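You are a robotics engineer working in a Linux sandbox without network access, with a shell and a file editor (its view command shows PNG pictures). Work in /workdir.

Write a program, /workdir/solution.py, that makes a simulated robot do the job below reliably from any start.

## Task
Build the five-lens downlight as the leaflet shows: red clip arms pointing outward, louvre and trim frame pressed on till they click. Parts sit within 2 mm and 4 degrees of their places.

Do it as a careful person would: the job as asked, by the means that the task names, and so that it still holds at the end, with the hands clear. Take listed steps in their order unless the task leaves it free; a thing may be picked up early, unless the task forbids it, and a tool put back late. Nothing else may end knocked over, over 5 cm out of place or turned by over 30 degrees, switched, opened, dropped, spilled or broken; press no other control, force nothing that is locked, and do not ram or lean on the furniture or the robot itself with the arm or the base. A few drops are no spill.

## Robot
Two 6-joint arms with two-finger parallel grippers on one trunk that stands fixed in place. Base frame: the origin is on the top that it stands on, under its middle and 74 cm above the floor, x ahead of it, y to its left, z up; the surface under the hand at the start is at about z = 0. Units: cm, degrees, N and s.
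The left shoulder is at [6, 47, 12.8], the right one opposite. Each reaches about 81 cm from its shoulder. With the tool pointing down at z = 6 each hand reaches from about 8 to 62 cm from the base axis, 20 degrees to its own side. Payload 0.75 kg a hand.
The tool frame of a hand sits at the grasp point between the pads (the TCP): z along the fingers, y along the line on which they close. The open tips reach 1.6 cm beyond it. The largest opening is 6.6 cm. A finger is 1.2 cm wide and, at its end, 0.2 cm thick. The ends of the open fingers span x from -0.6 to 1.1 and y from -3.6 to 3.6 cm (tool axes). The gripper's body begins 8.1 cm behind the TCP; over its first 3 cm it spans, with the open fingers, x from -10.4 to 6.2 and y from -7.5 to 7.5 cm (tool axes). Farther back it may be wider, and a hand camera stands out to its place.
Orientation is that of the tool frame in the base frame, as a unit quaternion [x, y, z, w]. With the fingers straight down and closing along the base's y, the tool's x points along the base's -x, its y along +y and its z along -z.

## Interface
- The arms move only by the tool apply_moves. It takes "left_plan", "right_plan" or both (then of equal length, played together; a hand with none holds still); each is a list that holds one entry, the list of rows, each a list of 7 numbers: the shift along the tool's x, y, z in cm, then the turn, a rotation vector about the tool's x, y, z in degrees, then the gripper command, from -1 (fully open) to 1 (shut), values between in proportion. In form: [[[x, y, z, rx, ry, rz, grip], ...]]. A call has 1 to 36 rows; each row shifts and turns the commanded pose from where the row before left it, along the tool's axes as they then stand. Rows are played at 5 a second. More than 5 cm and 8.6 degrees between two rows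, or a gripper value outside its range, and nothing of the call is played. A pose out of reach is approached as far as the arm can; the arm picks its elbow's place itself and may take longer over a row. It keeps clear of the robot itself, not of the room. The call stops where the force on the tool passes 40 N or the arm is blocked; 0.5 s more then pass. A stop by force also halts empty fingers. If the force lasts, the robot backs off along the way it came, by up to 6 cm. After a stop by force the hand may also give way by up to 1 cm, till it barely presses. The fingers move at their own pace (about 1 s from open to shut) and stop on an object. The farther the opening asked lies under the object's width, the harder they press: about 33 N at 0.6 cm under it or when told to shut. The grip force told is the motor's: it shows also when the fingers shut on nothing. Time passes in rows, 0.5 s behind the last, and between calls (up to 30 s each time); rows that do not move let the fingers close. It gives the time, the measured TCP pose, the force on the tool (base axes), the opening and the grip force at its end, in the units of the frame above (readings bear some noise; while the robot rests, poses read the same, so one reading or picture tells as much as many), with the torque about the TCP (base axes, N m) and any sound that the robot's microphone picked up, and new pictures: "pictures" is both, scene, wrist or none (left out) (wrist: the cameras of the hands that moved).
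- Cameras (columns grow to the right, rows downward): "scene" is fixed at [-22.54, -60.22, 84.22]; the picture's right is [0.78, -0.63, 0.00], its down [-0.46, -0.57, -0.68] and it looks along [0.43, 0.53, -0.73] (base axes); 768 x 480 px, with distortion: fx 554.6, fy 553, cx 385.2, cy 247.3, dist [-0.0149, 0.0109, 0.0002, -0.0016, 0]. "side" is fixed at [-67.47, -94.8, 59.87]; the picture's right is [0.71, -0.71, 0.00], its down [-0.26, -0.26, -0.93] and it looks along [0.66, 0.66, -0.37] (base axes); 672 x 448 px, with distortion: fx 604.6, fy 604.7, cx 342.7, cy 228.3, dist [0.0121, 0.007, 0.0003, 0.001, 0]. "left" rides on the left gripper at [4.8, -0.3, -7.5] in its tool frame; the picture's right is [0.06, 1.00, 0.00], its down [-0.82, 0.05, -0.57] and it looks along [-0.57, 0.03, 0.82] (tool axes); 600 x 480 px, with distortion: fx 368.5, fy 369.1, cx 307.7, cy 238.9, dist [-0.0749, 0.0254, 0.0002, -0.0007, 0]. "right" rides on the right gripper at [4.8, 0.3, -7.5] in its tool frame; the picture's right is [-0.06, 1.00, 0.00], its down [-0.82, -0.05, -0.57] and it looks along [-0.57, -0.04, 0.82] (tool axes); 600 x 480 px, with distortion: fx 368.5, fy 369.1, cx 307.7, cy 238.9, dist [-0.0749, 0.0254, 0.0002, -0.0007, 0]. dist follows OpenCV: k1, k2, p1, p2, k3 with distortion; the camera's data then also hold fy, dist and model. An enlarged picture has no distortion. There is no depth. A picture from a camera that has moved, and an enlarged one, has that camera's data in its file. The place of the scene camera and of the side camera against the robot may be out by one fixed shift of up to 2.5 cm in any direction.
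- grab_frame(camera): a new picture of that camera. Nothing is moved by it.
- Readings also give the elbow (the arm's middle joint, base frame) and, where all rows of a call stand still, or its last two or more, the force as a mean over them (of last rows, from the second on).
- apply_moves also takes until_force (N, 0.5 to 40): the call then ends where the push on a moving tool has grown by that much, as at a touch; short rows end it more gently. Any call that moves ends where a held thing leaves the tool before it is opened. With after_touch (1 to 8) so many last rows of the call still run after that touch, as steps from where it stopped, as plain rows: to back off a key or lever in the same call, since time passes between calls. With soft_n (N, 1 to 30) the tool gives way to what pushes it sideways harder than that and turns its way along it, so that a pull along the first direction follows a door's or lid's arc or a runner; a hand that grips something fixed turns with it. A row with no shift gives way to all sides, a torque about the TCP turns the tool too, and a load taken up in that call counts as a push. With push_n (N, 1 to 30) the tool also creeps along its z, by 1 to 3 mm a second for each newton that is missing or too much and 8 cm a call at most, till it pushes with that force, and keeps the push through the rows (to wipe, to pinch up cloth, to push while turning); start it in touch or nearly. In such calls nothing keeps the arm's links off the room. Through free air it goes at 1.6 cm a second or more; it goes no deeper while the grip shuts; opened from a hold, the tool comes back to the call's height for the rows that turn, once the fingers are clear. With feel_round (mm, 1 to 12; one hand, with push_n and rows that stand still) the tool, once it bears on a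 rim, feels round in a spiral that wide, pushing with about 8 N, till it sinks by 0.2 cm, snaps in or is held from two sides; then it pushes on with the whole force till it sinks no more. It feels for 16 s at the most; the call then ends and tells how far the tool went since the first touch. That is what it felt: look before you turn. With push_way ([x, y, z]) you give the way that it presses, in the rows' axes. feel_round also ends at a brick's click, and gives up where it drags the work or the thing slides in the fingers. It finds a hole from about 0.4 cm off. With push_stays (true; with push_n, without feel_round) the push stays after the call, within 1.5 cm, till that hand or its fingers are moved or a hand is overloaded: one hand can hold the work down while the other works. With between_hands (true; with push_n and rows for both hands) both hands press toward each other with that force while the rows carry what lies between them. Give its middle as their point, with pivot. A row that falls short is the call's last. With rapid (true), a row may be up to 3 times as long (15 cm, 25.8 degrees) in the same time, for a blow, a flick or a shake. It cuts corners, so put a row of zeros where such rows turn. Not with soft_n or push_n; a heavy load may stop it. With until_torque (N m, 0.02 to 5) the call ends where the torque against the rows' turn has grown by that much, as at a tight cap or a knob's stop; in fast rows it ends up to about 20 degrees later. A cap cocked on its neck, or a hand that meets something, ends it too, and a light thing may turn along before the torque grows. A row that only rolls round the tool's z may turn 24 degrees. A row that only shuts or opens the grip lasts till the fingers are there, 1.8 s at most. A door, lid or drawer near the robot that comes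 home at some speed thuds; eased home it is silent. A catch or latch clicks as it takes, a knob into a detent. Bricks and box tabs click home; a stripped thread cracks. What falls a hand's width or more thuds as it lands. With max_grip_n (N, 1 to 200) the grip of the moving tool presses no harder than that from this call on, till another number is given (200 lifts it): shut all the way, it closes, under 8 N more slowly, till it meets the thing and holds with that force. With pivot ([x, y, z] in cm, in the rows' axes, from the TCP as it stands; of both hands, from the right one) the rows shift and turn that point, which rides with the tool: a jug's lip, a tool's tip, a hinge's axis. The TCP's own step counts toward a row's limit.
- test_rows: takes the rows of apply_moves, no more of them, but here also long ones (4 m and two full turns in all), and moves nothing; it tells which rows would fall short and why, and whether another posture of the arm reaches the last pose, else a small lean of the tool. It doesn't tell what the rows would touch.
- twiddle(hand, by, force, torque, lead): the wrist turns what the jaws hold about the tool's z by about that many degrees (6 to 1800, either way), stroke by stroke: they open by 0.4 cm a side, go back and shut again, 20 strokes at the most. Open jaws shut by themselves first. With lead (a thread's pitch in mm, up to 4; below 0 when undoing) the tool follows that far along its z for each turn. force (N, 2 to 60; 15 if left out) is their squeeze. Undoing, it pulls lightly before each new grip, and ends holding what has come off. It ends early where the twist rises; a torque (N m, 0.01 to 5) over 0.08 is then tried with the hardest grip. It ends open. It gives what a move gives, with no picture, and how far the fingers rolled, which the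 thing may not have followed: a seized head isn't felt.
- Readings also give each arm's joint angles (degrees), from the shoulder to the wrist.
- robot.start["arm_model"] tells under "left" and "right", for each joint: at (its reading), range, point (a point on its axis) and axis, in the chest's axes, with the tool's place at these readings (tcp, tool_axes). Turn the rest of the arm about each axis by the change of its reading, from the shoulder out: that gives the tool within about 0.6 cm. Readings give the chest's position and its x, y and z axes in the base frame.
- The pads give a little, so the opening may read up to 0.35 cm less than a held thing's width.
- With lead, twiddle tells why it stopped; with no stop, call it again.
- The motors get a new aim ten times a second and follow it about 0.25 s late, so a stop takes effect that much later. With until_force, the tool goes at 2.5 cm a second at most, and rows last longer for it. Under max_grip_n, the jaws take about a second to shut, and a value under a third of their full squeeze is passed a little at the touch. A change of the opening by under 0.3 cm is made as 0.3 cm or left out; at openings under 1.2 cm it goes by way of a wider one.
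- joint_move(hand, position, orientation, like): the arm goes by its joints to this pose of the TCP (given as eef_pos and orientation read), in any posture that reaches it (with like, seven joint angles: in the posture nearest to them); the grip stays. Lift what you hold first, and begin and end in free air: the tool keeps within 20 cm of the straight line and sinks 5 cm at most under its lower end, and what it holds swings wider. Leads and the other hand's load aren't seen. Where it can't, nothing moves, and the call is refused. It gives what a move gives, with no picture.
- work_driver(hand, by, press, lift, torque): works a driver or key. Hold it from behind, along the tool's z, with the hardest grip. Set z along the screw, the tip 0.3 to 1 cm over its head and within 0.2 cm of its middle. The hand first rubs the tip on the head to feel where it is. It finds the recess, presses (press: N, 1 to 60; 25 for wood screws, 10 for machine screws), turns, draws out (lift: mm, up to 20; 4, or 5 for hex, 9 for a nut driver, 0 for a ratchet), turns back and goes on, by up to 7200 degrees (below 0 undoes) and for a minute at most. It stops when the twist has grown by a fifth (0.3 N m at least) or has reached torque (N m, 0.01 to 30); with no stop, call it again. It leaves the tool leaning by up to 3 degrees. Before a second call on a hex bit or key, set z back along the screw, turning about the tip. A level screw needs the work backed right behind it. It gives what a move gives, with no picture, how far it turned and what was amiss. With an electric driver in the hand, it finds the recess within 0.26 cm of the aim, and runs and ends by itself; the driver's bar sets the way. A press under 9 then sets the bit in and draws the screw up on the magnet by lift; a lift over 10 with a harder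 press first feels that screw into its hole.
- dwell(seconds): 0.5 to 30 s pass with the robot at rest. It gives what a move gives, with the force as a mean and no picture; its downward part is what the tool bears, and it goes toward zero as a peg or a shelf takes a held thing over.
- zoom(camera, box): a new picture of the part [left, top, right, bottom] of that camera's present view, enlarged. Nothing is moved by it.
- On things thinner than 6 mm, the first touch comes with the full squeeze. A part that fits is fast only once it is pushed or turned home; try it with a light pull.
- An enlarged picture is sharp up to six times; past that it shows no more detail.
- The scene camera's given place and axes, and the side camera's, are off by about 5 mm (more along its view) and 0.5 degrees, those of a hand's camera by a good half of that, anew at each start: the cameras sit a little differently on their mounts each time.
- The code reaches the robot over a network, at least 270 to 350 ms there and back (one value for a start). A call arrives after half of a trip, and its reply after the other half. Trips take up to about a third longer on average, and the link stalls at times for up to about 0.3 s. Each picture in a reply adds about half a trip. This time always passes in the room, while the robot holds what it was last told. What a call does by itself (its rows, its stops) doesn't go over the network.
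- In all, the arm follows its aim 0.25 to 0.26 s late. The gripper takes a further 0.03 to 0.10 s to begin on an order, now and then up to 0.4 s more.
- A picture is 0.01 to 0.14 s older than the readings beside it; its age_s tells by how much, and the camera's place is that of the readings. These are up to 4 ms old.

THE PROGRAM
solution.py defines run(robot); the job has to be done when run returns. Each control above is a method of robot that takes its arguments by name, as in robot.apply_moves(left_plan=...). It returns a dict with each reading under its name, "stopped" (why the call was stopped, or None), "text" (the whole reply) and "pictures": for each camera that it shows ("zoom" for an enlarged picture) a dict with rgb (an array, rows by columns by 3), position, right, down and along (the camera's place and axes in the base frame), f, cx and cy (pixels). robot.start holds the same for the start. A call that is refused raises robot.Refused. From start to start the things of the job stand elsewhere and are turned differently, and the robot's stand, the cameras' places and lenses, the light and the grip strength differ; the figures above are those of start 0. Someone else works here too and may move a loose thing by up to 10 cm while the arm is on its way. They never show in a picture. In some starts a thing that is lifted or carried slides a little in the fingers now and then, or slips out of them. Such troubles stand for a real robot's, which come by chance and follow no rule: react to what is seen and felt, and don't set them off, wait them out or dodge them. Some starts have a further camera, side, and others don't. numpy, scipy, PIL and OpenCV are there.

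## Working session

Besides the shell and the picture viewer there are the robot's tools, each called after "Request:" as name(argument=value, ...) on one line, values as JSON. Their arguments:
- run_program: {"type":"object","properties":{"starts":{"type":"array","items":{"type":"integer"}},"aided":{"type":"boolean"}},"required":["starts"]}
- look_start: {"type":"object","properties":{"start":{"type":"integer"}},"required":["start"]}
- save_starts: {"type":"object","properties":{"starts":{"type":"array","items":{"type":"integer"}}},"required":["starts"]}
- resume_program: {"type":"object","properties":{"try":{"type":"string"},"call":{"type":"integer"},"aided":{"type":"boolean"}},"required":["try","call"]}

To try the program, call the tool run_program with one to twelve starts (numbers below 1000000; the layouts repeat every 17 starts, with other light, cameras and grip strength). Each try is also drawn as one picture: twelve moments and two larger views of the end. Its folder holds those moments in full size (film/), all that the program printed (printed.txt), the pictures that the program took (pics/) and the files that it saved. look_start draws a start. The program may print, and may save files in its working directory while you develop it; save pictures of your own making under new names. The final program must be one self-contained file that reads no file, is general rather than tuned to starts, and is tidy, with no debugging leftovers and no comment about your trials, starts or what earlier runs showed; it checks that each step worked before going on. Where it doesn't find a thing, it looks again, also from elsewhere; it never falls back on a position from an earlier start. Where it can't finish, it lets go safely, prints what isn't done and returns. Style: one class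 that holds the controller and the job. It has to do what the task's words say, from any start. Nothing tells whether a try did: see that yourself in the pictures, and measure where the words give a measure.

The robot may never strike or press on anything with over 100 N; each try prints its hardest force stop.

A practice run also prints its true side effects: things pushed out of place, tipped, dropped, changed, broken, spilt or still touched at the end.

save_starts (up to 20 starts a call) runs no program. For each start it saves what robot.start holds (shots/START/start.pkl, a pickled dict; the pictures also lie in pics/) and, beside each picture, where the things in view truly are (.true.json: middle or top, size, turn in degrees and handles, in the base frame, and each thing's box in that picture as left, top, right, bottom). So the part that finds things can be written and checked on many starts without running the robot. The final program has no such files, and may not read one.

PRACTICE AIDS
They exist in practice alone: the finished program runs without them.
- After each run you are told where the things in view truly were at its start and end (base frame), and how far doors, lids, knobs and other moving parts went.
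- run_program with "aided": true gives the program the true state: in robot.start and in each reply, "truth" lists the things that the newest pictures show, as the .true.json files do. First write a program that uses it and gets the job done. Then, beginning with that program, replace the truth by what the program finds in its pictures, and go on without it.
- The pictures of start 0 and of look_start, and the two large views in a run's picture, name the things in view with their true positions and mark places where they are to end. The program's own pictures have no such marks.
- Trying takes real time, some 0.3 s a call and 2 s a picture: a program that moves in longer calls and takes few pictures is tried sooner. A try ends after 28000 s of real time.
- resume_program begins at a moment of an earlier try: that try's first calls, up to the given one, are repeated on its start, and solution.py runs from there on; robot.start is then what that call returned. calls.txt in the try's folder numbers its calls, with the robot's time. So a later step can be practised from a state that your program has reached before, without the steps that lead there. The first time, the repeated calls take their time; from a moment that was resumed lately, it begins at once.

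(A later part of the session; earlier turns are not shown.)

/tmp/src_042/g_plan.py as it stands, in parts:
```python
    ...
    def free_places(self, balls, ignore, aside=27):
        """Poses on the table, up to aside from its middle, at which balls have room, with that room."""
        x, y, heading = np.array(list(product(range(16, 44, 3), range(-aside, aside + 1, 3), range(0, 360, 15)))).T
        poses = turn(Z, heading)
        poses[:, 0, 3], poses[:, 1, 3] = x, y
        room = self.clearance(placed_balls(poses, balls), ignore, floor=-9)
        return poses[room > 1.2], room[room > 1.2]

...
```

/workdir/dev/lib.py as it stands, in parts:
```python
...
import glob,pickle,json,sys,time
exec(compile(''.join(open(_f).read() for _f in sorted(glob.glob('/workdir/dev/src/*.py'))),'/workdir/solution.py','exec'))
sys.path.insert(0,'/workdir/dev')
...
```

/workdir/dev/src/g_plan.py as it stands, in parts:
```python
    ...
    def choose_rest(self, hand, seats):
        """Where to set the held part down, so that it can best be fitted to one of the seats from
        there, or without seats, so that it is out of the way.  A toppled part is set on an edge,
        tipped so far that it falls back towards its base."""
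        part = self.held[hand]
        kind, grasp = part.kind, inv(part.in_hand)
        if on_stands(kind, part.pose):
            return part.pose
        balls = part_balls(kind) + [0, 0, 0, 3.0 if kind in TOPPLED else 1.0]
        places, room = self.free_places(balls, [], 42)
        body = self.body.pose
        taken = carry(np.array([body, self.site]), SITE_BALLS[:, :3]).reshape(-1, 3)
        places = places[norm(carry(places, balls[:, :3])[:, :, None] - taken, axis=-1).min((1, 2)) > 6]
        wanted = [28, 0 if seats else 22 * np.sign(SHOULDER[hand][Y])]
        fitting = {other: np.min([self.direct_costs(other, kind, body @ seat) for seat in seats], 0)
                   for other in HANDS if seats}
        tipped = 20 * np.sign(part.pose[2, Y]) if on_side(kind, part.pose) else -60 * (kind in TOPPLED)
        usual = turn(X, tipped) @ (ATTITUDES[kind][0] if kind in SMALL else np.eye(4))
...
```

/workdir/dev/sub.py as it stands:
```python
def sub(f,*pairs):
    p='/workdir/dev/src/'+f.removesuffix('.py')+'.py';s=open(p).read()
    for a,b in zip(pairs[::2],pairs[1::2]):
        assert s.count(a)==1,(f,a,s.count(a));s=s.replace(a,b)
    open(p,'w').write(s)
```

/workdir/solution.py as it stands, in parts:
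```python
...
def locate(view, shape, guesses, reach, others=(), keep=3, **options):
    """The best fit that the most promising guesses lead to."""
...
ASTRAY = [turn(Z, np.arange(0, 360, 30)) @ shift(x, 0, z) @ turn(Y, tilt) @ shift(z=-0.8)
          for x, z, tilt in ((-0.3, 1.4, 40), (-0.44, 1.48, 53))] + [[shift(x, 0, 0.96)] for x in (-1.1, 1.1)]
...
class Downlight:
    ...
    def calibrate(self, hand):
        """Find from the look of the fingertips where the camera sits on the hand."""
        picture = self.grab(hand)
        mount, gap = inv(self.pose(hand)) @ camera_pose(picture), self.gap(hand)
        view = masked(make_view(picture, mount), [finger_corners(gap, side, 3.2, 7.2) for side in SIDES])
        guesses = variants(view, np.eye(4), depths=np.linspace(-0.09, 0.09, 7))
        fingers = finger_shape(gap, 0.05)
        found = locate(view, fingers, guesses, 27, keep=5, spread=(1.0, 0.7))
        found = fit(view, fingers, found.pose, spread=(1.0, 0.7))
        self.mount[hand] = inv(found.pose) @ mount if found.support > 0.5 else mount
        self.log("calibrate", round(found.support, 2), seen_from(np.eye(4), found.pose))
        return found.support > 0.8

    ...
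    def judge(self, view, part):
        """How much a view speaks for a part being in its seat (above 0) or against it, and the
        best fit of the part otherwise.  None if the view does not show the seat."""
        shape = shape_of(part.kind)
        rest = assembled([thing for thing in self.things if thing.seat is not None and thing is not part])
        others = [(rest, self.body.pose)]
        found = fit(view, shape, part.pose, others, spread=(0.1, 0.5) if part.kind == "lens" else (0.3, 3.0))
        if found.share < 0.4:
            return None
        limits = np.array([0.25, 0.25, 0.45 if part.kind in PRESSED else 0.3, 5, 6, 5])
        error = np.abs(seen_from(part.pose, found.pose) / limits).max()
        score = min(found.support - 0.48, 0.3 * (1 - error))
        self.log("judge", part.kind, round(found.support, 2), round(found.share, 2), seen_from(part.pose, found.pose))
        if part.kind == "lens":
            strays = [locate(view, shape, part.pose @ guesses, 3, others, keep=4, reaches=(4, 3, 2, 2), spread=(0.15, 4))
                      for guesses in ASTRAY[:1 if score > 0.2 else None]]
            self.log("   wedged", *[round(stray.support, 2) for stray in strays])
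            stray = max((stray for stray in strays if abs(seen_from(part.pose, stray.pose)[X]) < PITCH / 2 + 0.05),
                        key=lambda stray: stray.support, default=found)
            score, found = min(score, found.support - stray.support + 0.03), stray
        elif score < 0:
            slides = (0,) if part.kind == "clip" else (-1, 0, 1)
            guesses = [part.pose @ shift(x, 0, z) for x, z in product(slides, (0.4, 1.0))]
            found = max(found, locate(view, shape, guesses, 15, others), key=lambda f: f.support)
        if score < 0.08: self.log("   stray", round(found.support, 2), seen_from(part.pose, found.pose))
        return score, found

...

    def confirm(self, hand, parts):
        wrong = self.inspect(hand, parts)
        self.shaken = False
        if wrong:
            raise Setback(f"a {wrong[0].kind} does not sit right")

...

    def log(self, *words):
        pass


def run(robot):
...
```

```bash
cd /workdir; cat > /tmp/e.py <<'E'
exec(open('dev/sub.py').read())
sub('h_job','''            strays = [locate(view, shape, part.pose @ guesses, 3, others, keep=4, reaches=(4, 3, 2, 2), spread=(0.15, 4))
                      for guesses in ASTRAY[:1 if score > 0.2 else None]]
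''','''            options = dict(keep=4, reaches=(4, 3, 2, 2), spread=(0.15, 4))
            strays = [locate(view, shape, part.pose @ guesses, 3, others, **options)
                      for guesses in ASTRAY[:1 if score > 0.2 else None]]
''','''    def confirm(self, hand, parts):
''','''    def confirm(self, hand, parts):
        """Make sure that parts sit in their seats before going on."""
''')
E
python3 /tmp/e.py
cat > dev/final.py <<'E'
import glob,ast,re
s=''.join(open(f).read() for f in sorted(glob.glob('/workdir/dev/src/*.py')))
s=s.replace('''
    def log(self, *words):
        pass
''','')
s=''.join(l for l in s.splitlines(True) if 'self.log(' not in l)
open('/workdir/solution.py','w').write(s)
T=ast.parse(s)
names=[n.id for n in ast.walk(T) if isinstance(n,ast.Name) and isinstance(n.ctx,ast.Load)]+[n.attr for n in ast.walk(T) if isinstance(n,ast.Attribute) and isinstance(n.ctx,ast.Load)]
for n in ast.walk(T):
    if isinstance(n,(ast.FunctionDef,ast.ClassDef)) and n.name not in names: print('unused def',n.name)
    if isinstance(n,ast.FunctionDef):
        L={m.id for m in ast.walk(n) if isinstance(m,ast.Name) and isinstance(m.ctx,ast.Load)}
        for m in ast.walk(n):
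            if isinstance(m,ast.Name) and isinstance(m.ctx,ast.Store) and m.id not in L and m.id!='_': print('unused var',n.name,m.id)
        for a in n.args.args:
            if a.arg not in L and a.arg!='self': print('unused arg',n.name,a.arg)
    if isinstance(n,ast.Attribute) and isinstance(n.ctx,ast.Store) and n.attr not in names: print('unused attr',n.attr)
for n in T.body:
    for m in ast.walk(n) if isinstance(n,ast.Assign) else ():
        if isinstance(m,ast.Name) and isinstance(m.ctx,ast.Store) and m.id not in names: print('unused global',m.id)
    if isinstance(n,(ast.Import,ast.ImportFrom)):
        for a in n.names:
            if (a.asname or a.name) not in names: print('unused import',a.name)
print(len(s.splitlines()),'lines, longest',max(map(len,s.splitlines())))
E
python3 dev/final.py; python3 -c "import solution"; grep -n "log\b\|open(\|pickle\|truth\|start [0-9]\|trial" solution.py; tail -12 solution.py; nproc
```

```text
unused def __init__
unused var choose_rest room
unused global _
2174 lines, longest 120
            self.persist(self.put_away, tries=3)
        for hand in HANDS:
            if self.held[hand] and self.park(hand):
                with suppress(Setback):
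                    self.lower(hand, shift(z=-self.pose(hand)[2, 3]) @ self.pose(hand), 0.5)
                self.let_go(hand)
            self.park(hand)
        print("Not done: " + ", ".join(self.undone()) if self.undone() else "The downlight is built.")


def run(robot):
    Downlight(robot).build()
2
```

```bash
cd /workdir; cat > /tmp/e.py <<'E'
exec(open('dev/sub.py').read())
sub('g_plan','places, room = self.free_places(balls, [], 42)','places, _ = self.free_places(balls, [], 42)')
E
python3 /tmp/e.py; python3 dev/final.py; python3 -c "import solution"; rm -rf /tmp/src_046; cp -r dev/src /tmp/src_046
```

```text
unused def __init__
unused global _
2174 lines, longest 120
```

Request:
run_program(starts=[207,208,209,210,211,212], aided=false)

```text
start 207: the program ran to its end; ended at 1656 s after 933 calls; force stops 0; side effects: none; picture: runs/046_start207/film.png
truly, at the start (base frame, cm): narrow downlight body middle [18.1, 2.6, 1.4], turned -91.0 degrees; wide led board middle [32.0, 25.4, 1.7], turned -88.0 degrees; lens carrier middle [33.8, -6.6, 0.7], turned -38.0 degrees; cone lens middle [23.7, 33.4, 1.4], turned -40.0 degrees; cone lens middle [41.7, 15.3, 1.0], turned -11.0 degrees; cone lens middle [16.8, 25.8, 0.8], turned 16.0 degrees; cone lens middle [23.2, 0.7, 0.8], turned -36.0 degrees; cone lens middle [44.2, 4.0, 0.8], turned -170.0 degrees; spring clip middle [7.9, 12.0, 0.3], turned 7.0 degrees; spring clip middle [46.1, 14.1, 0.3], turned 140.0 degrees; glare louvre middle [24.0, -31.5, 1.3], turned -88.0 degrees; trim frame middle [40.7, -27.3, 0.6], turned 93.0 degrees; kitting board middle [32.0, 25.4, 1.0], turned -88.0 degrees
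truly, at the end (base frame, cm): narrow downlight body middle [27.3, 9.1, 1.4], turned 179.0 degrees; wide led board middle [27.3, 9.1, 2.0], turned -1.0 degrees; lens carrier middle [27.3, 9.1, 2.7], turned -1.0 degrees; cone lens middle [27.3, 9.1, 3.1], turned -158.0 degrees; cone lens middle [21.9, 9.2, 3.1], turned 169.0 degrees; cone lens middle [24.6, 9.1, 3.1], turned 95.0 degrees; cone lens middle [32.7, 9.0, 3.1], turned 81.0 degrees; cone lens middle [30.0, 9.1, 3.1], turned -147.0 degrees; spring clip middle [17.9, 9.2, 2.0], turned 179.0 degrees; spring clip middle [36.8, 8.9, 2.0], turned -1.0 degrees; glare louvre middle [27.3, 9.1, 4.1], turned -1.0 degrees; trim frame middle [27.3, 9.1, 5.1], turned 179.0 degrees; kitting board middle [32.0, 25.4, 1.0], turned -88.0 degrees
Setback: the clip is not where it was.
Setback: the louvre is out of reach.
The downlight is built.

start 208: the program ran to its end; ended at 1406 s after 832 calls; force stops 0; side effects: none; picture: runs/046_start208/film.png
truly, at the start (base frame, cm): narrow downlight body middle [17.0, -4.3, 1.4], turned -173.0 degrees; wide led board middle [26.5, 24.2, 1.7], turned -90.0 degrees; lens carrier middle [35.9, -5.8, 0.7], turned 176.0 degrees; cone lens middle [20.7, 40.4, 0.8], turned 122.0 degrees; cone lens middle [41.4, 17.1, 0.8], turned 102.0 degrees; cone lens middle [31.3, 3.7, 0.8], turned -165.0 degrees; cone lens middle [45.2, 33.5, 0.8], turned 57.0 degrees; cone lens middle [10.4, 31.8, 0.8], turned -32.0 degrees; spring clip middle [41.2, 27.9, 0.3], turned -135.0 degrees; spring clip middle [22.2, 10.7, 0.3], turned 29.0 degrees; glare louvre middle [3.1, -22.8, 1.3], turned 103.0 degrees; trim frame middle [34.2, -31.7, 0.6], turned -23.0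 degrees; kitting board middle [26.5, 24.2, 1.0], turned -90.0 degrees
truly, at the end (base frame, cm): narrow downlight body middle [30.1, 6.9, 1.4], turned -163.0 degrees; wide led board middle [30.1, 6.9, 2.0], turned 18.0 degrees; lens carrier middle [30.1, 6.9, 2.7], turned 17.0 degrees; cone lens middle [32.7, 7.6, 3.1], turned 152.0 degrees; cone lens middle [27.5, 6.1, 3.1], turned -89.0 degrees; cone lens middle [30.1, 6.9, 3.1], turned 81.0 degrees; cone lens middle [24.9, 5.3, 3.1], turned 66.0 degrees; cone lens middle [35.3, 8.5, 3.1], turned -136.0 degrees; spring clip middle [21.1, 4.1, 2.0], turned -163.0 degrees; spring clip middle [39.1, 9.7, 2.0], turned 17.0 degrees; glare louvre middle [30.1, 6.9, 4.1], turned 17.0 degrees; trim frame middle [30.1, 6.9, 5.1], turned -163.0 degrees; kitting board middle [26.5, 24.2, 1.0], turned -90.0 degrees
Setback: the lens is not where it was.
Setback: the clip did not go in.
The downlight is built.

start 209: the program ran to its end; ended at 1261 s after 766 calls; force stops 0; side effects: none; picture: runs/046_start209/film.png
truly, at the start (base frame, cm): narrow downlight body middle [36.3, 4.6, 1.4], turned 92.0 degrees; wide led board middle [26.5, 29.2, 1.7], turned -90.0 degrees; lens carrier middle [20.8, 6.6, 0.7], turned -39.0 degrees; cone lens middle [17.3, 38.6, 0.9], turned -76.0 degrees; cone lens middle [39.3, 40.7, 0.8], turned -8.0 degrees; cone lens middle [19.8, 44.6, 0.8], turned 114.0 degrees; cone lens middle [1.7, 17.4, 0.8], turned -9.0 degrees; cone lens middle [8.1, 10.8, 0.8], turned 147.0 degrees; spring clip middle [42.3, 30.0, 0.3], turned 99.0 degrees; spring clip middle [9.6, 18.1, 0.3], turned -49.0 degrees; glare louvre middle [15.5, -21.0, 1.3], turned -23.0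 degrees; trim frame middle [36.7, -31.6, 0.6], turned -75.0 degrees; kitting board middle [26.5, 29.2, 1.0], turned -90.0 degrees
truly, at the end (base frame, cm): narrow downlight body middle [30.7, 0.1, 1.4], turned 60.0 degrees; wide led board middle [30.7, 0.1, 2.0], turned -120.0 degrees; lens carrier middle [30.7, 0.1, 2.7], turned -120.0 degrees; cone lens middle [28.0, -4.5, 3.1], turned 69.0 degrees; cone lens middle [33.4, 4.8, 3.1], turned 71.0 degrees; cone lens middle [32.0, 2.4, 3.1], turned 176.0 degrees; cone lens middle [30.6, 0.1, 3.1], turned 17.0 degrees; cone lens middle [29.3, -2.2, 3.1], turned -163.0 degrees; spring clip middle [35.4, 8.3, 2.0], turned 60.0 degrees; spring clip middle [25.9, -8.1, 2.0], turned -120.0 degrees; glare louvre middle [30.7, 0.1, 4.1], turned -120.0 degrees; trim frame middle [30.7, 0.1, 5.1], turned -120.0 degrees; kitting board middle [26.5, 29.2, 1.0], turned -90.0 degrees
The downlight is built.

start 210: the program ran to its end; ended at 1467 s after 855 calls; force stops 0; side effects: none; picture: runs/046_start210/film.png
truly, at the start (base frame, cm): narrow downlight body middle [34.6, -6.4, 1.4], turned 89.0 degrees; wide led board middle [30.6, 25.5, 1.7], turned -94.0 degrees; lens carrier middle [13.9, -18.5, 0.7], turned 85.0 degrees; cone lens middle [44.8, 28.4, 0.8], turned 53.0 degrees; cone lens middle [47.7, 8.6, 0.8], turned -32.0 degrees; cone lens middle [25.4, 36.4, 1.4], turned 156.0 degrees; cone lens middle [24.7, 3.2, 0.8], turned 34.0 degrees; cone lens middle [14.7, -1.6, 0.8], turned 9.0 degrees; spring clip middle [2.7, 12.5, 0.3], turned 163.0 degrees; spring clip middle [44.3, 21.1, 0.3], turned 83.0 degrees; glare louvre middle [40.8, -12.1, 1.3], turned 95.0 degrees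; trim frame middle [38.5, -29.9, 0.6], turned 13.0 degrees; kitting board middle [30.6, 25.5, 1.0], turned -94.0 degrees; leaflet middle [61.3, -0.9, 13.3], turned -91.0 degrees
truly, at the end (base frame, cm): narrow downlight body middle [32.8, -1.0, 1.4], turned -119.0 degrees; wide led board middle [32.8, -0.9, 2.0], turned 61.0 degrees; lens carrier middle [32.8, -1.0, 2.7], turned 60.0 degrees; cone lens middle [35.5, 3.7, 3.1], turned -92.0 degrees; cone lens middle [34.1, 1.3, 3.1], turned -92.0 degrees; cone lens middle [31.4, -3.3, 3.1], turned -91.0 degrees; cone lens middle [32.8, -1.0, 3.1], turned 96.0 degrees; cone lens middle [30.1, -5.7, 3.1], turned -92.0 degrees; spring clip middle [28.2, -9.2, 2.0], turned -119.0 degrees; spring clip middle [37.5, 7.2, 2.0], turned 61.0 degrees; glare louvre middle [32.8, -1.0, 4.1], turned 60.0 degrees; trim frame middle [32.8, -1.0, 5.1], turned 60.0 degrees; kitting board middle [30.6, 25.5, 1.0], turned -94.0 degrees
Setback: the carrier is not where it was.
The downlight is built.

start 211: the program ran to its end; ended at 1272 s after 779 calls; force stops 0; side effects: none; picture: runs/046_start211/film.png
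truly, at the start (base frame, cm): narrow downlight body middle [30.4, 0.9, 1.4], turned -119.0 degrees; wide led board middle [31.3, 21.9, 1.7], turned -91.0 degrees; lens carrier middle [10.2, -7.4, 0.7], turned 69.0 degrees; cone lens middle [45.0, 22.9, 0.8], turned 170.0 degrees; cone lens middle [25.9, 28.8, 1.4], turned 90.0 degrees; cone lens middle [16.1, 24.6, 0.8], turned 43.0 degrees; cone lens middle [50.7, 27.6, 0.8], turned 101.0 degrees; cone lens middle [29.2, 12.1, 1.4], turned 0.0 degrees; spring clip middle [16.7, 7.6, 0.3], turned 161.0 degrees; spring clip middle [14.8, 29.0, 0.3], turned -9.0 degrees; glare louvre middle [34.1, -29.3, 1.3], turned 70.0 degrees; trim frame middle [42.5, -9.8, 0.6], turned 72.0 degrees; kitting board middle [31.3, 21.9, 1.0], turned -91.0 degrees
truly, at the end (base frame, cm): narrow downlight body middle [28.2, 0.2, 1.4], turned 47.0 degrees; wide led board middle [28.2, 0.3, 2.0], turned -133.0 degrees; lens carrier middle [28.2, 0.2, 2.7], turned -134.0 degrees; cone lens middle [31.9, 4.2, 3.1], turned 91.0 degrees; cone lens middle [28.2, 0.2, 3.1], turned 1.0 degrees; cone lens middle [24.5, -3.7, 3.1], turned 146.0 degrees; cone lens middle [26.3, -1.8, 3.1], turned -140.0 degrees; cone lens middle [30.0, 2.1, 3.1], turned -71.0 degrees; spring clip middle [21.7, -6.6, 2.0], turned -133.0 degrees; spring clip middle [34.7, 7.1, 2.0], turned 47.0 degrees; glare louvre middle [28.2, 0.2, 4.1], turned 47.0 degrees; trim frame middle [28.2, 0.2, 5.1], turned 47.0 degrees; kitting board middle [31.3, 21.9, 1.0], turned -91.0 degrees
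The downlight is built.

start 212: the program ran to its end; ended at 1385 s after 847 calls; force stops 0; side effects: none; picture: runs/046_start212/film.png
truly, at the start (base frame, cm): narrow downlight body middle [22.7, 7.8, 1.4], turned -170.0 degrees; wide led board middle [31.5, 24.2, 1.7], turned -90.0 degrees; lens carrier middle [30.4, -15.5, 0.7], turned 175.0 degrees; cone lens middle [19.0, 14.0, 0.8], turned -5.0 degrees; cone lens middle [16.4, 29.6, 0.8], turned -156.0 degrees; cone lens middle [25.4, 36.0, 0.9], turned 75.0 degrees; cone lens middle [27.1, 30.1, 1.4], turned -52.0 degrees; cone lens middle [24.5, 14.4, 1.4], turned -92.0 degrees; spring clip middle [49.0, 36.6, 0.3], turned 153.0 degrees; spring clip middle [45.2, 13.2, 0.3], turned -70.0 degrees; glare louvre middle [19.7, -5.6, 1.3], turned 153.0 degrees; trim frame middle [41.2, -31.1, 0.6], turned -82.0 degrees; kitting board middle [31.5, 24.2, 1.0], turned -90.0 degrees
truly, at the end (base frame, cm): narrow downlight body middle [22.6, 8.0, 1.4], turned -170.0 degrees; wide led board middle [22.6, 7.9, 2.0], turned -170.0 degrees; lens carrier middle [22.6, 8.0, 2.7], turned -170.0 degrees; cone lens middle [25.3, 8.4, 3.1], turned -63.0 degrees; cone lens middle [27.9, 8.9, 3.1], turned 110.0 degrees; cone lens middle [17.3, 7.1, 3.1], turned -170.0 degrees; cone lens middle [20.0, 7.5, 3.1], turned 1.0 degrees; cone lens middle [22.6, 8.0, 3.1], turned -87.0 degrees; spring clip middle [31.9, 9.7, 2.0], turned 10.0 degrees; spring clip middle [13.3, 6.3, 2.0], turned -170.0 degrees; glare louvre middle [22.6, 8.0, 4.1], turned -170.0 degrees; trim frame middle [22.6, 8.0, 5.1], turned -170.0 degrees; kitting board middle [31.5, 24.2, 1.0], turned -90.0 degrees
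Setback: the carrier is not where it was.
Setback: the carrier did not go in.
The downlight is built.
```

View /workdir/runs/046_start208/film.png

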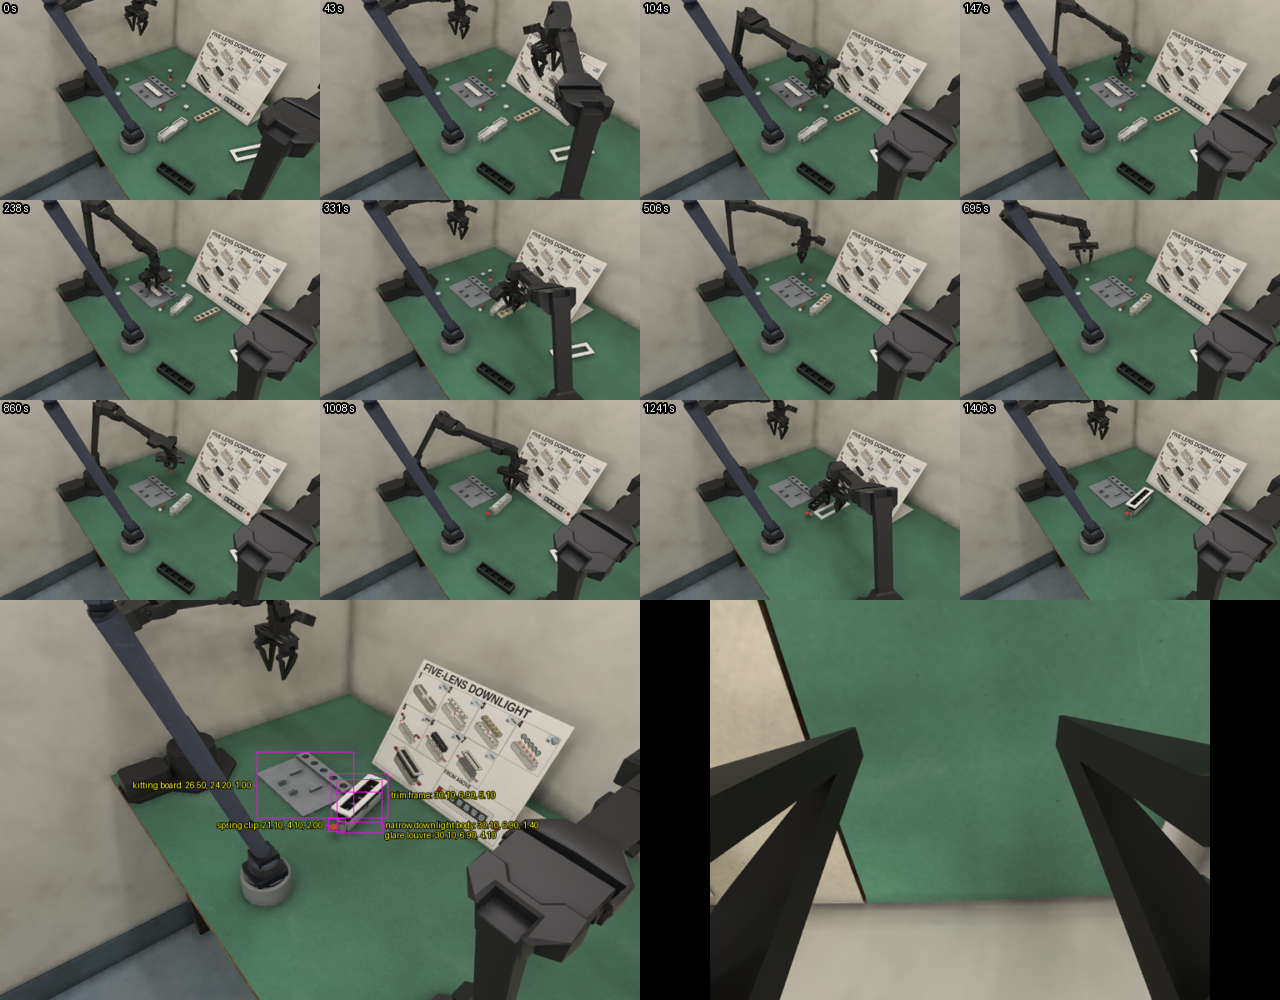

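Request:
run_program(starts=[213,214,215,216,217,218,219,220,221,222,223], aided=false)

```text
start 213: the program ran to its end; ended at 1284 s after 762 calls; force stops 0; side effects: none; picture: runs/047_start213/film.png
truly, at the start (base frame, cm): narrow downlight body middle [12.5, -20.2, 1.4], turned 30.0 degrees; wide led board middle [26.5, 24.2, 1.7], turned -90.0 degrees; lens carrier middle [22.2, -34.9, 0.7], turned -169.0 degrees; cone lens middle [23.0, 39.0, 0.8], turned -12.0 degrees; cone lens middle [29.6, -3.0, 0.8], turned -169.0 degrees; cone lens middle [30.2, 4.1, 0.8], turned -143.0 degrees; cone lens middle [13.5, 2.2, 0.8], turned 41.0 degrees; cone lens middle [19.8, -0.7, 0.8], turned -142.0 degrees; spring clip middle [43.5, 37.1, 0.3], turned 128.0 degrees; spring clip middle [39.7, 19.4, 0.3], turned -5.0 degrees; glare louvre middle [35.7, -9.8, 1.3], turned 161.0 degrees; trim frame middle [35.2, -23.3, 0.6], turned -6.0 degrees; kitting board middle [26.5, 24.2, 1.0], turned -90.0 degrees; leaflet middle [56.4, 1.6, 13.3], turned -88.0 degrees
truly, at the end (base frame, cm): narrow downlight body middle [36.3, -0.2, 1.4], turned -102.0 degrees; wide led board middle [36.4, -0.2, 2.0], turned 79.0 degrees; lens carrier middle [36.3, -0.2, 2.7], turned 78.0 degrees; cone lens middle [37.4, 5.1, 3.1], turned 179.0 degrees; cone lens middle [35.3, -5.5, 3.1], turned -149.0 degrees; cone lens middle [35.8, -2.8, 3.1], turned -97.0 degrees; cone lens middle [36.9, 2.4, 3.1], turned 88.0 degrees; cone lens middle [36.3, -0.2, 3.1], turned 139.0 degrees; spring clip middle [38.2, 9.0, 2.0], turned 78.0 degrees; spring clip middle [34.4, -9.5, 2.0], turned -102.0 degrees; glare louvre middle [36.3, -0.2, 4.1], turned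 -101.0 degrees; trim frame middle [36.3, -0.2, 5.1], turned -102.0 degrees; kitting board middle [26.5, 24.2, 1.0], turned -90.0 degrees
The downlight is built.

start 214: the program ran to its end; ended at 1391 s after 826 calls; force stops 0; side effects: none; picture: runs/047_start214/film.png
truly, at the start (base frame, cm): narrow downlight body middle [40.7, -27.0, 1.4], turned -6.0 degrees; wide led board middle [29.0, 24.1, 1.7], turned -91.0 degrees; lens carrier middle [16.5, -29.1, 0.7], turned -140.0 degrees; cone lens middle [21.1, 29.8, 1.4], turned -129.0 degrees; cone lens middle [45.2, 27.2, 0.8], turned 40.0 degrees; cone lens middle [30.1, -3.1, 0.8], turned 103.0 degrees; cone lens middle [26.5, 5.3, 0.8], turned -41.0 degrees; cone lens middle [21.6, 15.6, 1.4], turned 37.0 degrees; spring clip middle [44.8, 1.0, 0.3], turned 74.0 degrees; spring clip middle [13.0, 23.6, 0.3], turned 179.0 degrees; glare louvre middle [14.1, -7.4, 1.3], turned 152.0 degrees; trim frame middle [40.1, -11.9, 0.6], turned 104.0 degrees; kitting board middle [29.0, 24.1, 1.0], turned -91.0 degrees; leaflet middle [62.0, -6.0, 13.3], turned -89.0 degrees
truly, at the end (base frame, cm): narrow downlight body middle [31.1, -3.2, 1.4], turned -103.0 degrees; wide led board middle [31.1, -3.2, 2.0], turned 77.0 degrees; lens carrier middle [31.1, -3.2, 2.7], turned -103.0 degrees; cone lens middle [31.6, -0.5, 3.1], turned -4.0 degrees; cone lens middle [32.2, 2.0, 3.1], turned -33.0 degrees; cone lens middle [29.8, -8.5, 3.1], turned 32.0 degrees; cone lens middle [31.0, -3.2, 3.1], turned 173.0 degrees; cone lens middle [30.4, -5.9, 3.1], turned 175.0 degrees; spring clip middle [33.2, 6.0, 2.0], turned 77.0 degrees; spring clip middle [28.9, -12.4, 2.0], turned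 -103.0 degrees; glare louvre middle [31.1, -3.2, 4.1], turned 78.0 degrees; trim frame middle [31.1, -3.2, 5.1], turned 78.0 degrees; kitting board middle [29.0, 24.1, 1.0], turned -91.0 degrees
Setback: a lens does not sit right.
Setback: the clip did not go in.
The downlight is built.

start 215: the program ran to its end; ended at 1420 s after 852 calls; force stops 0; side effects: none; picture: runs/047_start215/film.png
truly, at the start (base frame, cm): narrow downlight body middle [35.2, 7.4, 1.4], turned 168.0 degrees; wide led board middle [31.5, 24.2, 1.7], turned -90.0 degrees; lens carrier middle [10.1, -27.0, 0.7], turned -152.0 degrees; cone lens middle [20.5, 13.7, 0.8], turned -98.0 degrees; cone lens middle [39.4, 38.5, 0.8], turned -83.0 degrees; cone lens middle [17.2, 1.5, 0.8], turned -49.0 degrees; cone lens middle [18.7, 27.9, 0.8], turned 95.0 degrees; cone lens middle [30.7, -7.4, 0.8], turned -96.0 degrees; spring clip middle [26.2, -0.8, 0.3], turned -28.0 degrees; spring clip middle [45.8, 26.2, 0.3], turned -13.0 degrees; glare louvre middle [27.3, -19.5, 1.3], turned 154.0 degrees; trim frame middle [53.3, -37.9, 0.6], turned 84.0 degrees; kitting board middle [31.5, 24.2, 1.0], turned -90.0 degrees
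truly, at the end (base frame, cm): narrow downlight body middle [35.1, 7.7, 1.4], turned 168.0 degrees; wide led board middle [35.0, 7.8, 2.0], turned 168.0 degrees; lens carrier middle [35.1, 7.7, 2.7], turned -12.0 degrees; cone lens middle [32.5, 8.3, 3.1], turned 31.0 degrees; cone lens middle [29.8, 8.8, 3.1], turned 16.0 degrees; cone lens middle [37.8, 7.1, 3.1], turned 108.0 degrees; cone lens middle [35.1, 7.7, 3.1], turned -23.0 degrees; cone lens middle [40.4, 6.5, 3.1], turned -53.0 degrees; spring clip middle [25.9, 9.8, 2.0], turned 168.0 degrees; spring clip middle [44.3, 5.8, 2.0], turned -12.0 degrees; glare louvre middle [35.1, 7.7, 4.1], turned -12.0 degrees; trim frame middle [35.1, 7.7, 5.1], turned -12.0 degrees; kitting board middle [31.5, 24.2, 1.0], turned -90.0 degrees
Setback: the trim is not in the fingers.
The downlight is built.

start 216: the program ran to its end; ended at 1548 s after 906 calls; force stops 0; side effects: none; picture: runs/047_start216/film.png
truly, at the start (base frame, cm): narrow downlight body middle [21.7, -14.8, 1.4], turned -29.0 degrees; wide led board middle [31.5, 24.2, 1.7], turned -90.0 degrees; lens carrier middle [42.6, -5.3, 0.7], turned 58.0 degrees; cone lens middle [14.1, 15.1, 0.8], turned -155.0 degrees; cone lens middle [23.4, 22.9, 1.4], turned 38.0 degrees; cone lens middle [32.3, 44.0, 0.8], turned 155.0 degrees; cone lens middle [31.4, -5.8, 0.8], turned 133.0 degrees; cone lens middle [16.5, 22.6, 0.8], turned -105.0 degrees; spring clip middle [25.6, -3.1, 0.3], turned 73.0 degrees; spring clip middle [30.4, 4.7, 0.3], turned -101.0 degrees; glare louvre middle [36.1, -22.4, 1.3], turned 91.0 degrees; trim frame middle [54.6, -31.5, 0.6], turned 161.0 degrees; kitting board middle [31.5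, 24.2, 1.0], turned -90.0 degrees; leaflet middle [60.1, -3.2, 13.3], turned -92.0 degrees
truly, at the end (base frame, cm): narrow downlight body middle [32.0, -0.9, 1.4], turned 60.0 degrees; wide led board middle [32.0, -0.8, 2.0], turned -120.0 degrees; lens carrier middle [32.0, -0.9, 2.7], turned 60.0 degrees; cone lens middle [29.3, -5.6, 3.1], turned -56.0 degrees; cone lens middle [34.7, 3.7, 3.1], turned -21.0 degrees; cone lens middle [33.4, 1.4, 3.1], turned 33.0 degrees; cone lens middle [32.0, -1.0, 3.1], turned 159.0 degrees; cone lens middle [30.6, -3.3, 3.1], turned 33.0 degrees; spring clip middle [36.7, 7.2, 2.0], turned 60.0 degrees; spring clip middle [27.3, -9.1, 2.0], turned -120.0 degrees; glare louvre middle [32.0, -0.9, 4.1], turned 60.0 degrees; trim frame middle [32.0, -0.9, 5.1], turned -120.0 degrees; kitting board middle [31.5, 24.2, 1.0], turned -90.0 degrees
Setback: the arm fell short.
Setback: the clip is not seen in the fingers.
The downlight is built.

start 217: the program ran to its end; ended at 1341 s after 841 calls; force stops 0; side effects: none; picture: runs/047_start217/film.png
truly, at the start (base frame, cm): narrow downlight body middle [27.2, -10.0, 1.4], turned 91.0 degrees; wide led board middle [29.2, 21.3, 1.7], turned -82.0 degrees; lens carrier middle [36.5, -27.8, 0.7], turned 8.0 degrees; cone lens middle [46.8, 23.5, 0.8], turned 58.0 degrees; cone lens middle [37.5, 5.2, 0.8], turned -29.0 degrees; cone lens middle [23.2, 16.0, 1.4], turned 170.0 degrees; cone lens middle [31.2, 33.5, 0.9], turned -165.0 degrees; cone lens middle [9.1, 2.5, 0.8], turned 5.0 degrees; spring clip middle [29.7, 41.1, 0.3], turned -50.0 degrees; spring clip middle [45.7, 8.3, 0.3], turned 115.0 degrees; glare louvre middle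 [39.7, -9.0, 1.3], turned 135.0 degrees; trim frame middle [31.5, -37.5, 0.6], turned -168.0 degrees; kitting board middle [29.2, 21.3, 1.0], turned -82.0 degrees; leaflet middle [60.5, -1.5, 13.3], turned -87.0 degrees
truly, at the end (base frame, cm): narrow downlight body middle [28.1, -3.7, 1.4], turned 78.0 degrees; wide led board middle [28.0, -3.7, 2.0], turned 78.0 degrees; lens carrier middle [28.1, -3.7, 2.7], turned 78.0 degrees; cone lens middle [28.6, -1.1, 3.1], turned 93.0 degrees; cone lens middle [29.2, 1.6, 3.1], turned -105.0 degrees; cone lens middle [28.1, -3.7, 3.1], turned 15.0 degrees; cone lens middle [27.5, -6.4, 3.1], turned 40.0 degrees; cone lens middle [26.9, -9.0, 3.1], turned 68.0 degrees; spring clip middle [30.1, 5.5, 2.0], turned 78.0 degrees; spring clip middle [26.1, -12.9, 2.0], turned -102.0 degrees; glare louvre middle [28.1, -3.7, 4.1], turned 77.0 degrees; trim frame middle [28.1, -3.7, 5.1], turned 77.0 degrees; kitting board middle [29.2, 21.3, 1.0], turned -82.0 degrees
Setback: the board did not go in.
Setback: the clip did not go in.
Setback: the trim is not in the fingers.
The downlight is built.

start 218: the program ran to its end; ended at 1326 s after 771 calls; force stops 0; side effects: none; picture: runs/047_start218/film.png
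truly, at the start (base frame, cm): narrow downlight body middle [26.3, -30.2, 1.4], turned 77.0 degrees; wide led board middle [27.2, 22.1, 1.7], turned -91.0 degrees; lens carrier middle [2.0, -16.0, 0.7], turned 18.0 degrees; cone lens middle [43.4, 27.2, 0.8], turned -162.0 degrees; cone lens middle [40.0, 38.5, 0.8], turned -162.0 degrees; cone lens middle [8.4, 18.5, 0.8], turned -161.0 degrees; cone lens middle [18.4, 33.9, 0.9], turned -63.0 degrees; cone lens middle [24.8, 3.9, 0.8], turned 73.0 degrees; spring clip middle [31.0, 5.6, 0.3], turned -8.0 degrees; spring clip middle [3.1, 17.3, 0.3], turned -83.0 degrees; glare louvre middle [21.8, -13.6, 1.3], turned -28.0 degrees; trim frame middle [35.7, -30.0, 0.6], turned -96.0 degrees; kitting board middle [27.2, 22.1, 1.0], turned -91.0 degrees; leaflet middle [55.3, 0.9, 13.3], turned -88.0 degrees
truly, at the end (base frame, cm): narrow downlight body middle [28.2, -3.3, 1.4], turned -15.0 degrees; wide led board middle [28.2, -3.3, 2.0], turned 165.0 degrees; lens carrier middle [28.3, -3.3, 2.7], turned 165.0 degrees; cone lens middle [23.1, -1.8, 3.1], turned 1.0 degrees; cone lens middle [25.7, -2.6, 3.1], turned 11.0 degrees; cone lens middle [30.9, -4.0, 3.1], turned 12.0 degrees; cone lens middle [28.3, -3.3, 3.1], turned 136.0 degrees; cone lens middle [33.5, -4.7, 3.1], turned -65.0 degrees; spring clip middle [19.1, -0.8, 2.0], turned 165.0 degrees; spring clip middle [37.4, -5.8, 2.0], turned -15.0 degrees; glare louvre middle [28.2, -3.3, 4.1], turned 165.0 degrees; trim frame middle [28.2, -3.3, 5.1], turned 165.0 degrees; kitting board middle [27.2, 22.1, 1.0], turned -91.0 degrees
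The downlight is built.

start 219: the program ran to its end; ended at 1280 s after 751 calls; force stops 0; side effects: none; picture: runs/047_start219/film.png
truly, at the start (base frame, cm): narrow downlight body middle [25.0, -3.9, 1.4], turned 156.0 degrees; wide led board middle [26.5, 24.2, 1.7], turned -90.0 degrees; lens carrier middle [9.9, -24.2, 0.7], turned 12.0 degrees; cone lens middle [47.5, 21.0, 0.8], turned -167.0 degrees; cone lens middle [10.3, 19.7, 0.8], turned 42.0 degrees; cone lens middle [24.1, 7.7, 0.8], turned 159.0 degrees; cone lens middle [39.8, 31.9, 0.8], turned -169.0 degrees; cone lens middle [39.1, -5.3, 0.8], turned -90.0 degrees; spring clip middle [14.6, 11.5, 0.3], turned -117.0 degrees; spring clip middle [8.1, 24.6, 0.3], turned 176.0 degrees; glare louvre middle [7.9, -15.2, 1.3], turned 171.0 degrees; trim frame middle [31.4, -23.1, 0.6], turned 117.0 degrees; leaflet middle [54.5, -5.1, 13.3], turned -85.0 degrees; kitting board middle [26.5, 24.2, 1.0], turned -90.0 degrees
truly, at the end (base frame, cm): narrow downlight body middle [24.9, -4.0, 1.4], turned 157.0 degrees; wide led board middle [24.9, -4.1, 2.0], turned 157.0 degrees; lens carrier middle [24.9, -4.0, 2.7], turned -24.0 degrees; cone lens middle [29.9, -6.2, 3.1], turned -176.0 degrees; cone lens middle [20.0, -1.8, 3.1], turned 21.0 degrees; cone lens middle [24.9, -4.0, 3.1], turned 32.0 degrees; cone lens middle [27.4, -5.1, 3.1], turned 38.0 degrees; cone lens middle [22.4, -2.9, 3.1], turned -6.0 degrees; spring clip middle [33.6, -7.8, 2.0], turned -23.0 degrees; spring clip middle [16.3, -0.2, 2.0], turned 157.0 degrees; glare louvre middle [24.9, -4.0, 4.1], turned -24.0 degrees; trim frame middle [24.9, -4.0, 5.1], turned 156.0 degrees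; kitting board middle [26.5, 24.2, 1.0], turned -90.0 degrees
The downlight is built.

start 220: the program ran to its end; ended at 1520 s after 883 calls; force stops 0; side effects: none; picture: runs/047_start220/film.png
truly, at the start (base frame, cm): narrow downlight body middle [21.8, -4.6, 1.4], turned -82.0 degrees; wide led board middle [21.8, 23.1, 1.7], turned -86.0 degrees; lens carrier middle [9.7, -15.9, 0.7], turned 173.0 degrees; cone lens middle [31.3, 3.1, 0.8], turned -138.0 degrees; cone lens middle [28.2, -1.8, 0.8], turned 23.0 degrees; cone lens middle [32.9, 42.5, 0.8], turned -63.0 degrees; cone lens middle [14.2, 12.6, 1.4], turned -126.0 degrees; cone lens middle [48.1, 26.3, 0.8], turned -166.0 degrees; spring clip middle [13.6, -2.1, 0.3], turned -40.0 degrees; spring clip middle [24.0, 40.7, 0.3], turned 69.0 degrees; glare louvre middle [37.2, -36.7, 1.3], turned 96.0 degrees; trim frame middle [35.3, -13.5, 0.6], turned 105.0 degrees; kitting board middle [21.8, 23.1, 1.0], turned -86.0 degrees
truly, at the end (base frame, cm): narrow downlight body middle [36.1, 9.2, 1.4], turned -91.0 degrees; wide led board middle [36.1, 9.2, 2.0], turned -91.0 degrees; lens carrier middle [36.1, 9.1, 2.7], turned -91.0 degrees; cone lens middle [36.1, 11.9, 3.1], turned -82.0 degrees; cone lens middle [36.0, 9.1, 3.1], turned 61.0 degrees; cone lens middle [36.1, 6.4, 3.1], turned 44.0 degrees; cone lens middle [35.9, 3.8, 3.1], turned -46.0 degrees; cone lens middle [36.1, 14.5, 3.1], turned 28.0 degrees; spring clip middle [36.2, 18.6, 2.0], turned 89.0 degrees; spring clip middle [35.8, -0.3, 2.0], turned -91.0 degrees; glare louvre middle [36.1, 9.2, 4.1], turned 89.0 degrees; trim frame middle [36.1, 9.2, 5.1], turned 89.0 degrees;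 kitting board middle [21.8, 23.1, 1.0], turned -86.0 degrees
Setback: the carrier did not go in.
The downlight is built.

start 221: the program ran to its end; ended at 1597 s after 972 calls; force stops 0; side effects: none; picture: runs/047_start221/film.png
truly, at the start (base frame, cm): narrow downlight body middle [19.3, -1.9, 1.4], turned -176.0 degrees; wide led board middle [21.5, 24.2, 1.7], turned -90.0 degrees; lens carrier middle [-2.5, -23.9, 0.7], turned 152.0 degrees; cone lens middle [33.3, 24.7, 0.8], turned -153.0 degrees; cone lens middle [7.9, 21.8, 0.8], turned -21.0 degrees; cone lens middle [14.9, 16.2, 1.4], turned 179.0 degrees; cone lens middle [9.2, 16.6, 0.8], turned -97.0 degrees; cone lens middle [35.4, -5.0, 0.8], turned -3.0 degrees; spring clip middle [31.1, 44.5, 0.3], turned 49.0 degrees; spring clip middle [30.6, 14.2, 1.1], turned 173.0 degrees; glare louvre middle [9.2, -9.7, 1.3], turned -2.0 degrees; trim frame middle [25.9, -16.0, 0.6], turned -78.0 degrees; leaflet middle [51.2, -1.3, 13.3], turned -92.0 degrees; kitting board middle [21.5, 24.2, 1.0], turned -90.0 degrees
truly, at the end (base frame, cm): narrow downlight body middle [28.1, 2.5, 1.4], turned 32.0 degrees; wide led board middle [28.1, 2.6, 2.0], turned -148.0 degrees; lens carrier middle [28.1, 2.5, 2.7], turned 32.0 degrees; cone lens middle [28.1, 2.5, 3.1], turned -46.0 degrees; cone lens middle [23.5, -0.4, 3.1], turned 10.0 degrees; cone lens middle [30.4, 4.0, 3.1], turned 40.0 degrees; cone lens middle [32.7, 5.4, 3.1], turned 94.0 degrees; cone lens middle [25.9, 1.0, 3.1], turned -44.0 degrees; spring clip middle [20.1, -2.5, 2.0], turned -148.0 degrees; spring clip middle [36.1, 7.5, 2.0], turned 32.0 degrees; glare louvre middle [28.1, 2.5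, 4.1], turned -148.0 degrees; trim frame middle [28.1, 2.5, 5.1], turned -148.0 degrees; kitting board middle [21.5, 24.2, 1.0], turned -90.0 degrees
Setback: the arm fell short.
Setback: the clip did not go in.
Setback: the clip did not go in.
Setback: the clip did not go in.
The downlight is built.

start 222: the program ran to its end; ended at 1529 s after 914 calls; force stops 0; side effects: none; picture: runs/047_start222/film.png
truly, at the start (base frame, cm): narrow downlight body middle [38.1, -5.3, 1.4], turned 128.0 degrees; wide led board middle [32.4, 21.2, 1.7], turned -88.0 degrees; lens carrier middle [18.8, -1.6, 0.7], turned -71.0 degrees; cone lens middle [21.3, 19.3, 0.8], turned -7.0 degrees; cone lens middle [27.2, 38.5, 0.8], turned -123.0 degrees; cone lens middle [45.6, 34.4, 0.8], turned 12.0 degrees; cone lens middle [24.8, 25.8, 1.4], turned -139.0 degrees; cone lens middle [28.2, 0.1, 0.8], turned 175.0 degrees; spring clip middle [16.8, 19.9, 0.3], turned 99.0 degrees; spring clip middle [41.8, 12.8, 1.1], turned -175.0 degrees; glare louvre middle [34.1, -24.4, 1.3], turned 179.0 degrees; trim frame middle [35.0, -43.1, 0.6], turned 70.0 degrees; leaflet middle [60.5, -5.2, 13.3], turned -90.0 degrees; kitting board middle [32.4, 21.2, 1.0], turned -88.0 degrees
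truly, at the end (base frame, cm): narrow downlight body middle [27.5, -3.8, 1.4], turned -79.0 degrees; wide led board middle [27.6, -3.7, 2.0], turned 101.0 degrees; lens carrier middle [27.5, -3.8, 2.7], turned 102.0 degrees; cone lens middle [27.5, -3.8, 3.1], turned 58.0 degrees; cone lens middle [28.6, -9.1, 3.1], turned 128.0 degrees; cone lens middle [26.4, 1.4, 3.1], turned 130.0 degrees; cone lens middle [28.0, -6.5, 3.1], turned 6.0 degrees; cone lens middle [27.0, -1.1, 3.1], turned -141.0 degrees; spring clip middle [29.4, -13.1, 2.0], turned -79.0 degrees; spring clip middle [25.6, 5.4, 2.0], turned 101.0 degrees; glare louvre middle [27.5, -3.8, 4.1], turned -78.0 degrees; trim frame middle [27.5, -3.8, 5.1], turned 102.0 degrees; kitting board middle [32.4, 21.2, 1.0], turned -88.0 degrees
Setback: the clip did not go in.
The downlight is built.

start 223: the program ran to its end; ended at 3991 s after 1963 calls; force stops 0; side effects: none; picture: runs/047_start223/film.png
truly, at the start (base frame, cm): narrow downlight body middle [15.1, 2.0, 1.4], turned -94.0 degrees; wide led board middle [16.5, 24.2, 1.7], turned -90.0 degrees; lens carrier middle [18.3, -16.0, 0.7], turned 61.0 degrees; cone lens middle [18.1, 36.0, 0.9], turned -165.0 degrees; cone lens middle [29.3, 19.0, 0.8], turned 142.0 degrees; cone lens middle [35.6, 30.4, 0.8], turned 46.0 degrees; cone lens middle [7.5, 0.8, 0.8], turned 128.0 degrees; cone lens middle [-9.4, 3.7, 0.8], turned 120.0 degrees; spring clip middle [21.7, -4.7, 0.3], turned 12.0 degrees; spring clip middle [31.1, 1.1, 0.3], turned -15.0 degrees; glare louvre middle [-9.7, -12.5, 1.3], turned -121.0 degrees; trim frame middle [34.6, -28.9, 0.6], turned 27.0 degrees; kitting board middle [16.5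, 24.2, 1.0], turned -90.0 degrees; leaflet middle [45.2, 0.6, 13.3], turned -92.0 degrees
truly, at the end (base frame, cm): narrow downlight body middle [28.1, -2.6, 1.4], turned -76.0 degrees; wide led board middle [28.0, -2.6, 2.0], turned 104.0 degrees; lens carrier middle [28.1, -2.6, 2.7], turned 104.0 degrees; cone lens middle [28.1, -2.6, 3.1], turned 24.0 degrees; cone lens middle [26.8, 2.6, 3.1], turned 149.0 degrees; cone lens middle [27.4, 0.0, 3.1], turned 77.0 degrees; cone lens middle [28.8, -5.3, 3.1], turned -146.0 degrees; cone lens middle [-9.4, 3.7, 0.8], turned 120.0 degrees; spring clip middle [24.8, -15.6, 0.3], turned -104.0 degrees; spring clip middle [27.2, -21.5, 0.3], turned -148.0 degrees; glare louvre middle [-9.7, -12.5, 1.3], turned -121.0 degrees; trim frame middle [34.6, -28.9, 0.6], turned 27.0 degrees; kitting board middle [16.6, 24.1, 1.0], turned -90.0 degrees
Setback: no grasp of the board lets it be fitted.
Setback: no grasp of the board lets it be fitted.
Setback: no grasp of the board lets it be fitted.
Setback: no grasp of the board lets it be fitted.
Setback: the lens did not go in.
Setback: the lens is not where it was.
Setback: the lens is not where it was.
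Setback: no lens was found.
Setback: the lens is not where it was.
Setback: the lens is not where it was.
Setback: no lens was found.
Setback: no lens was found.
Setback: no lens was found.
Setback: the lens is not where it was.
Setback: no lens was found.
Setback: the lens is not where it was.
Setback: the lens is not where it was.
Setback: the lens is not where it was.
Not done: lens, clip, clip, louvre, trim
```

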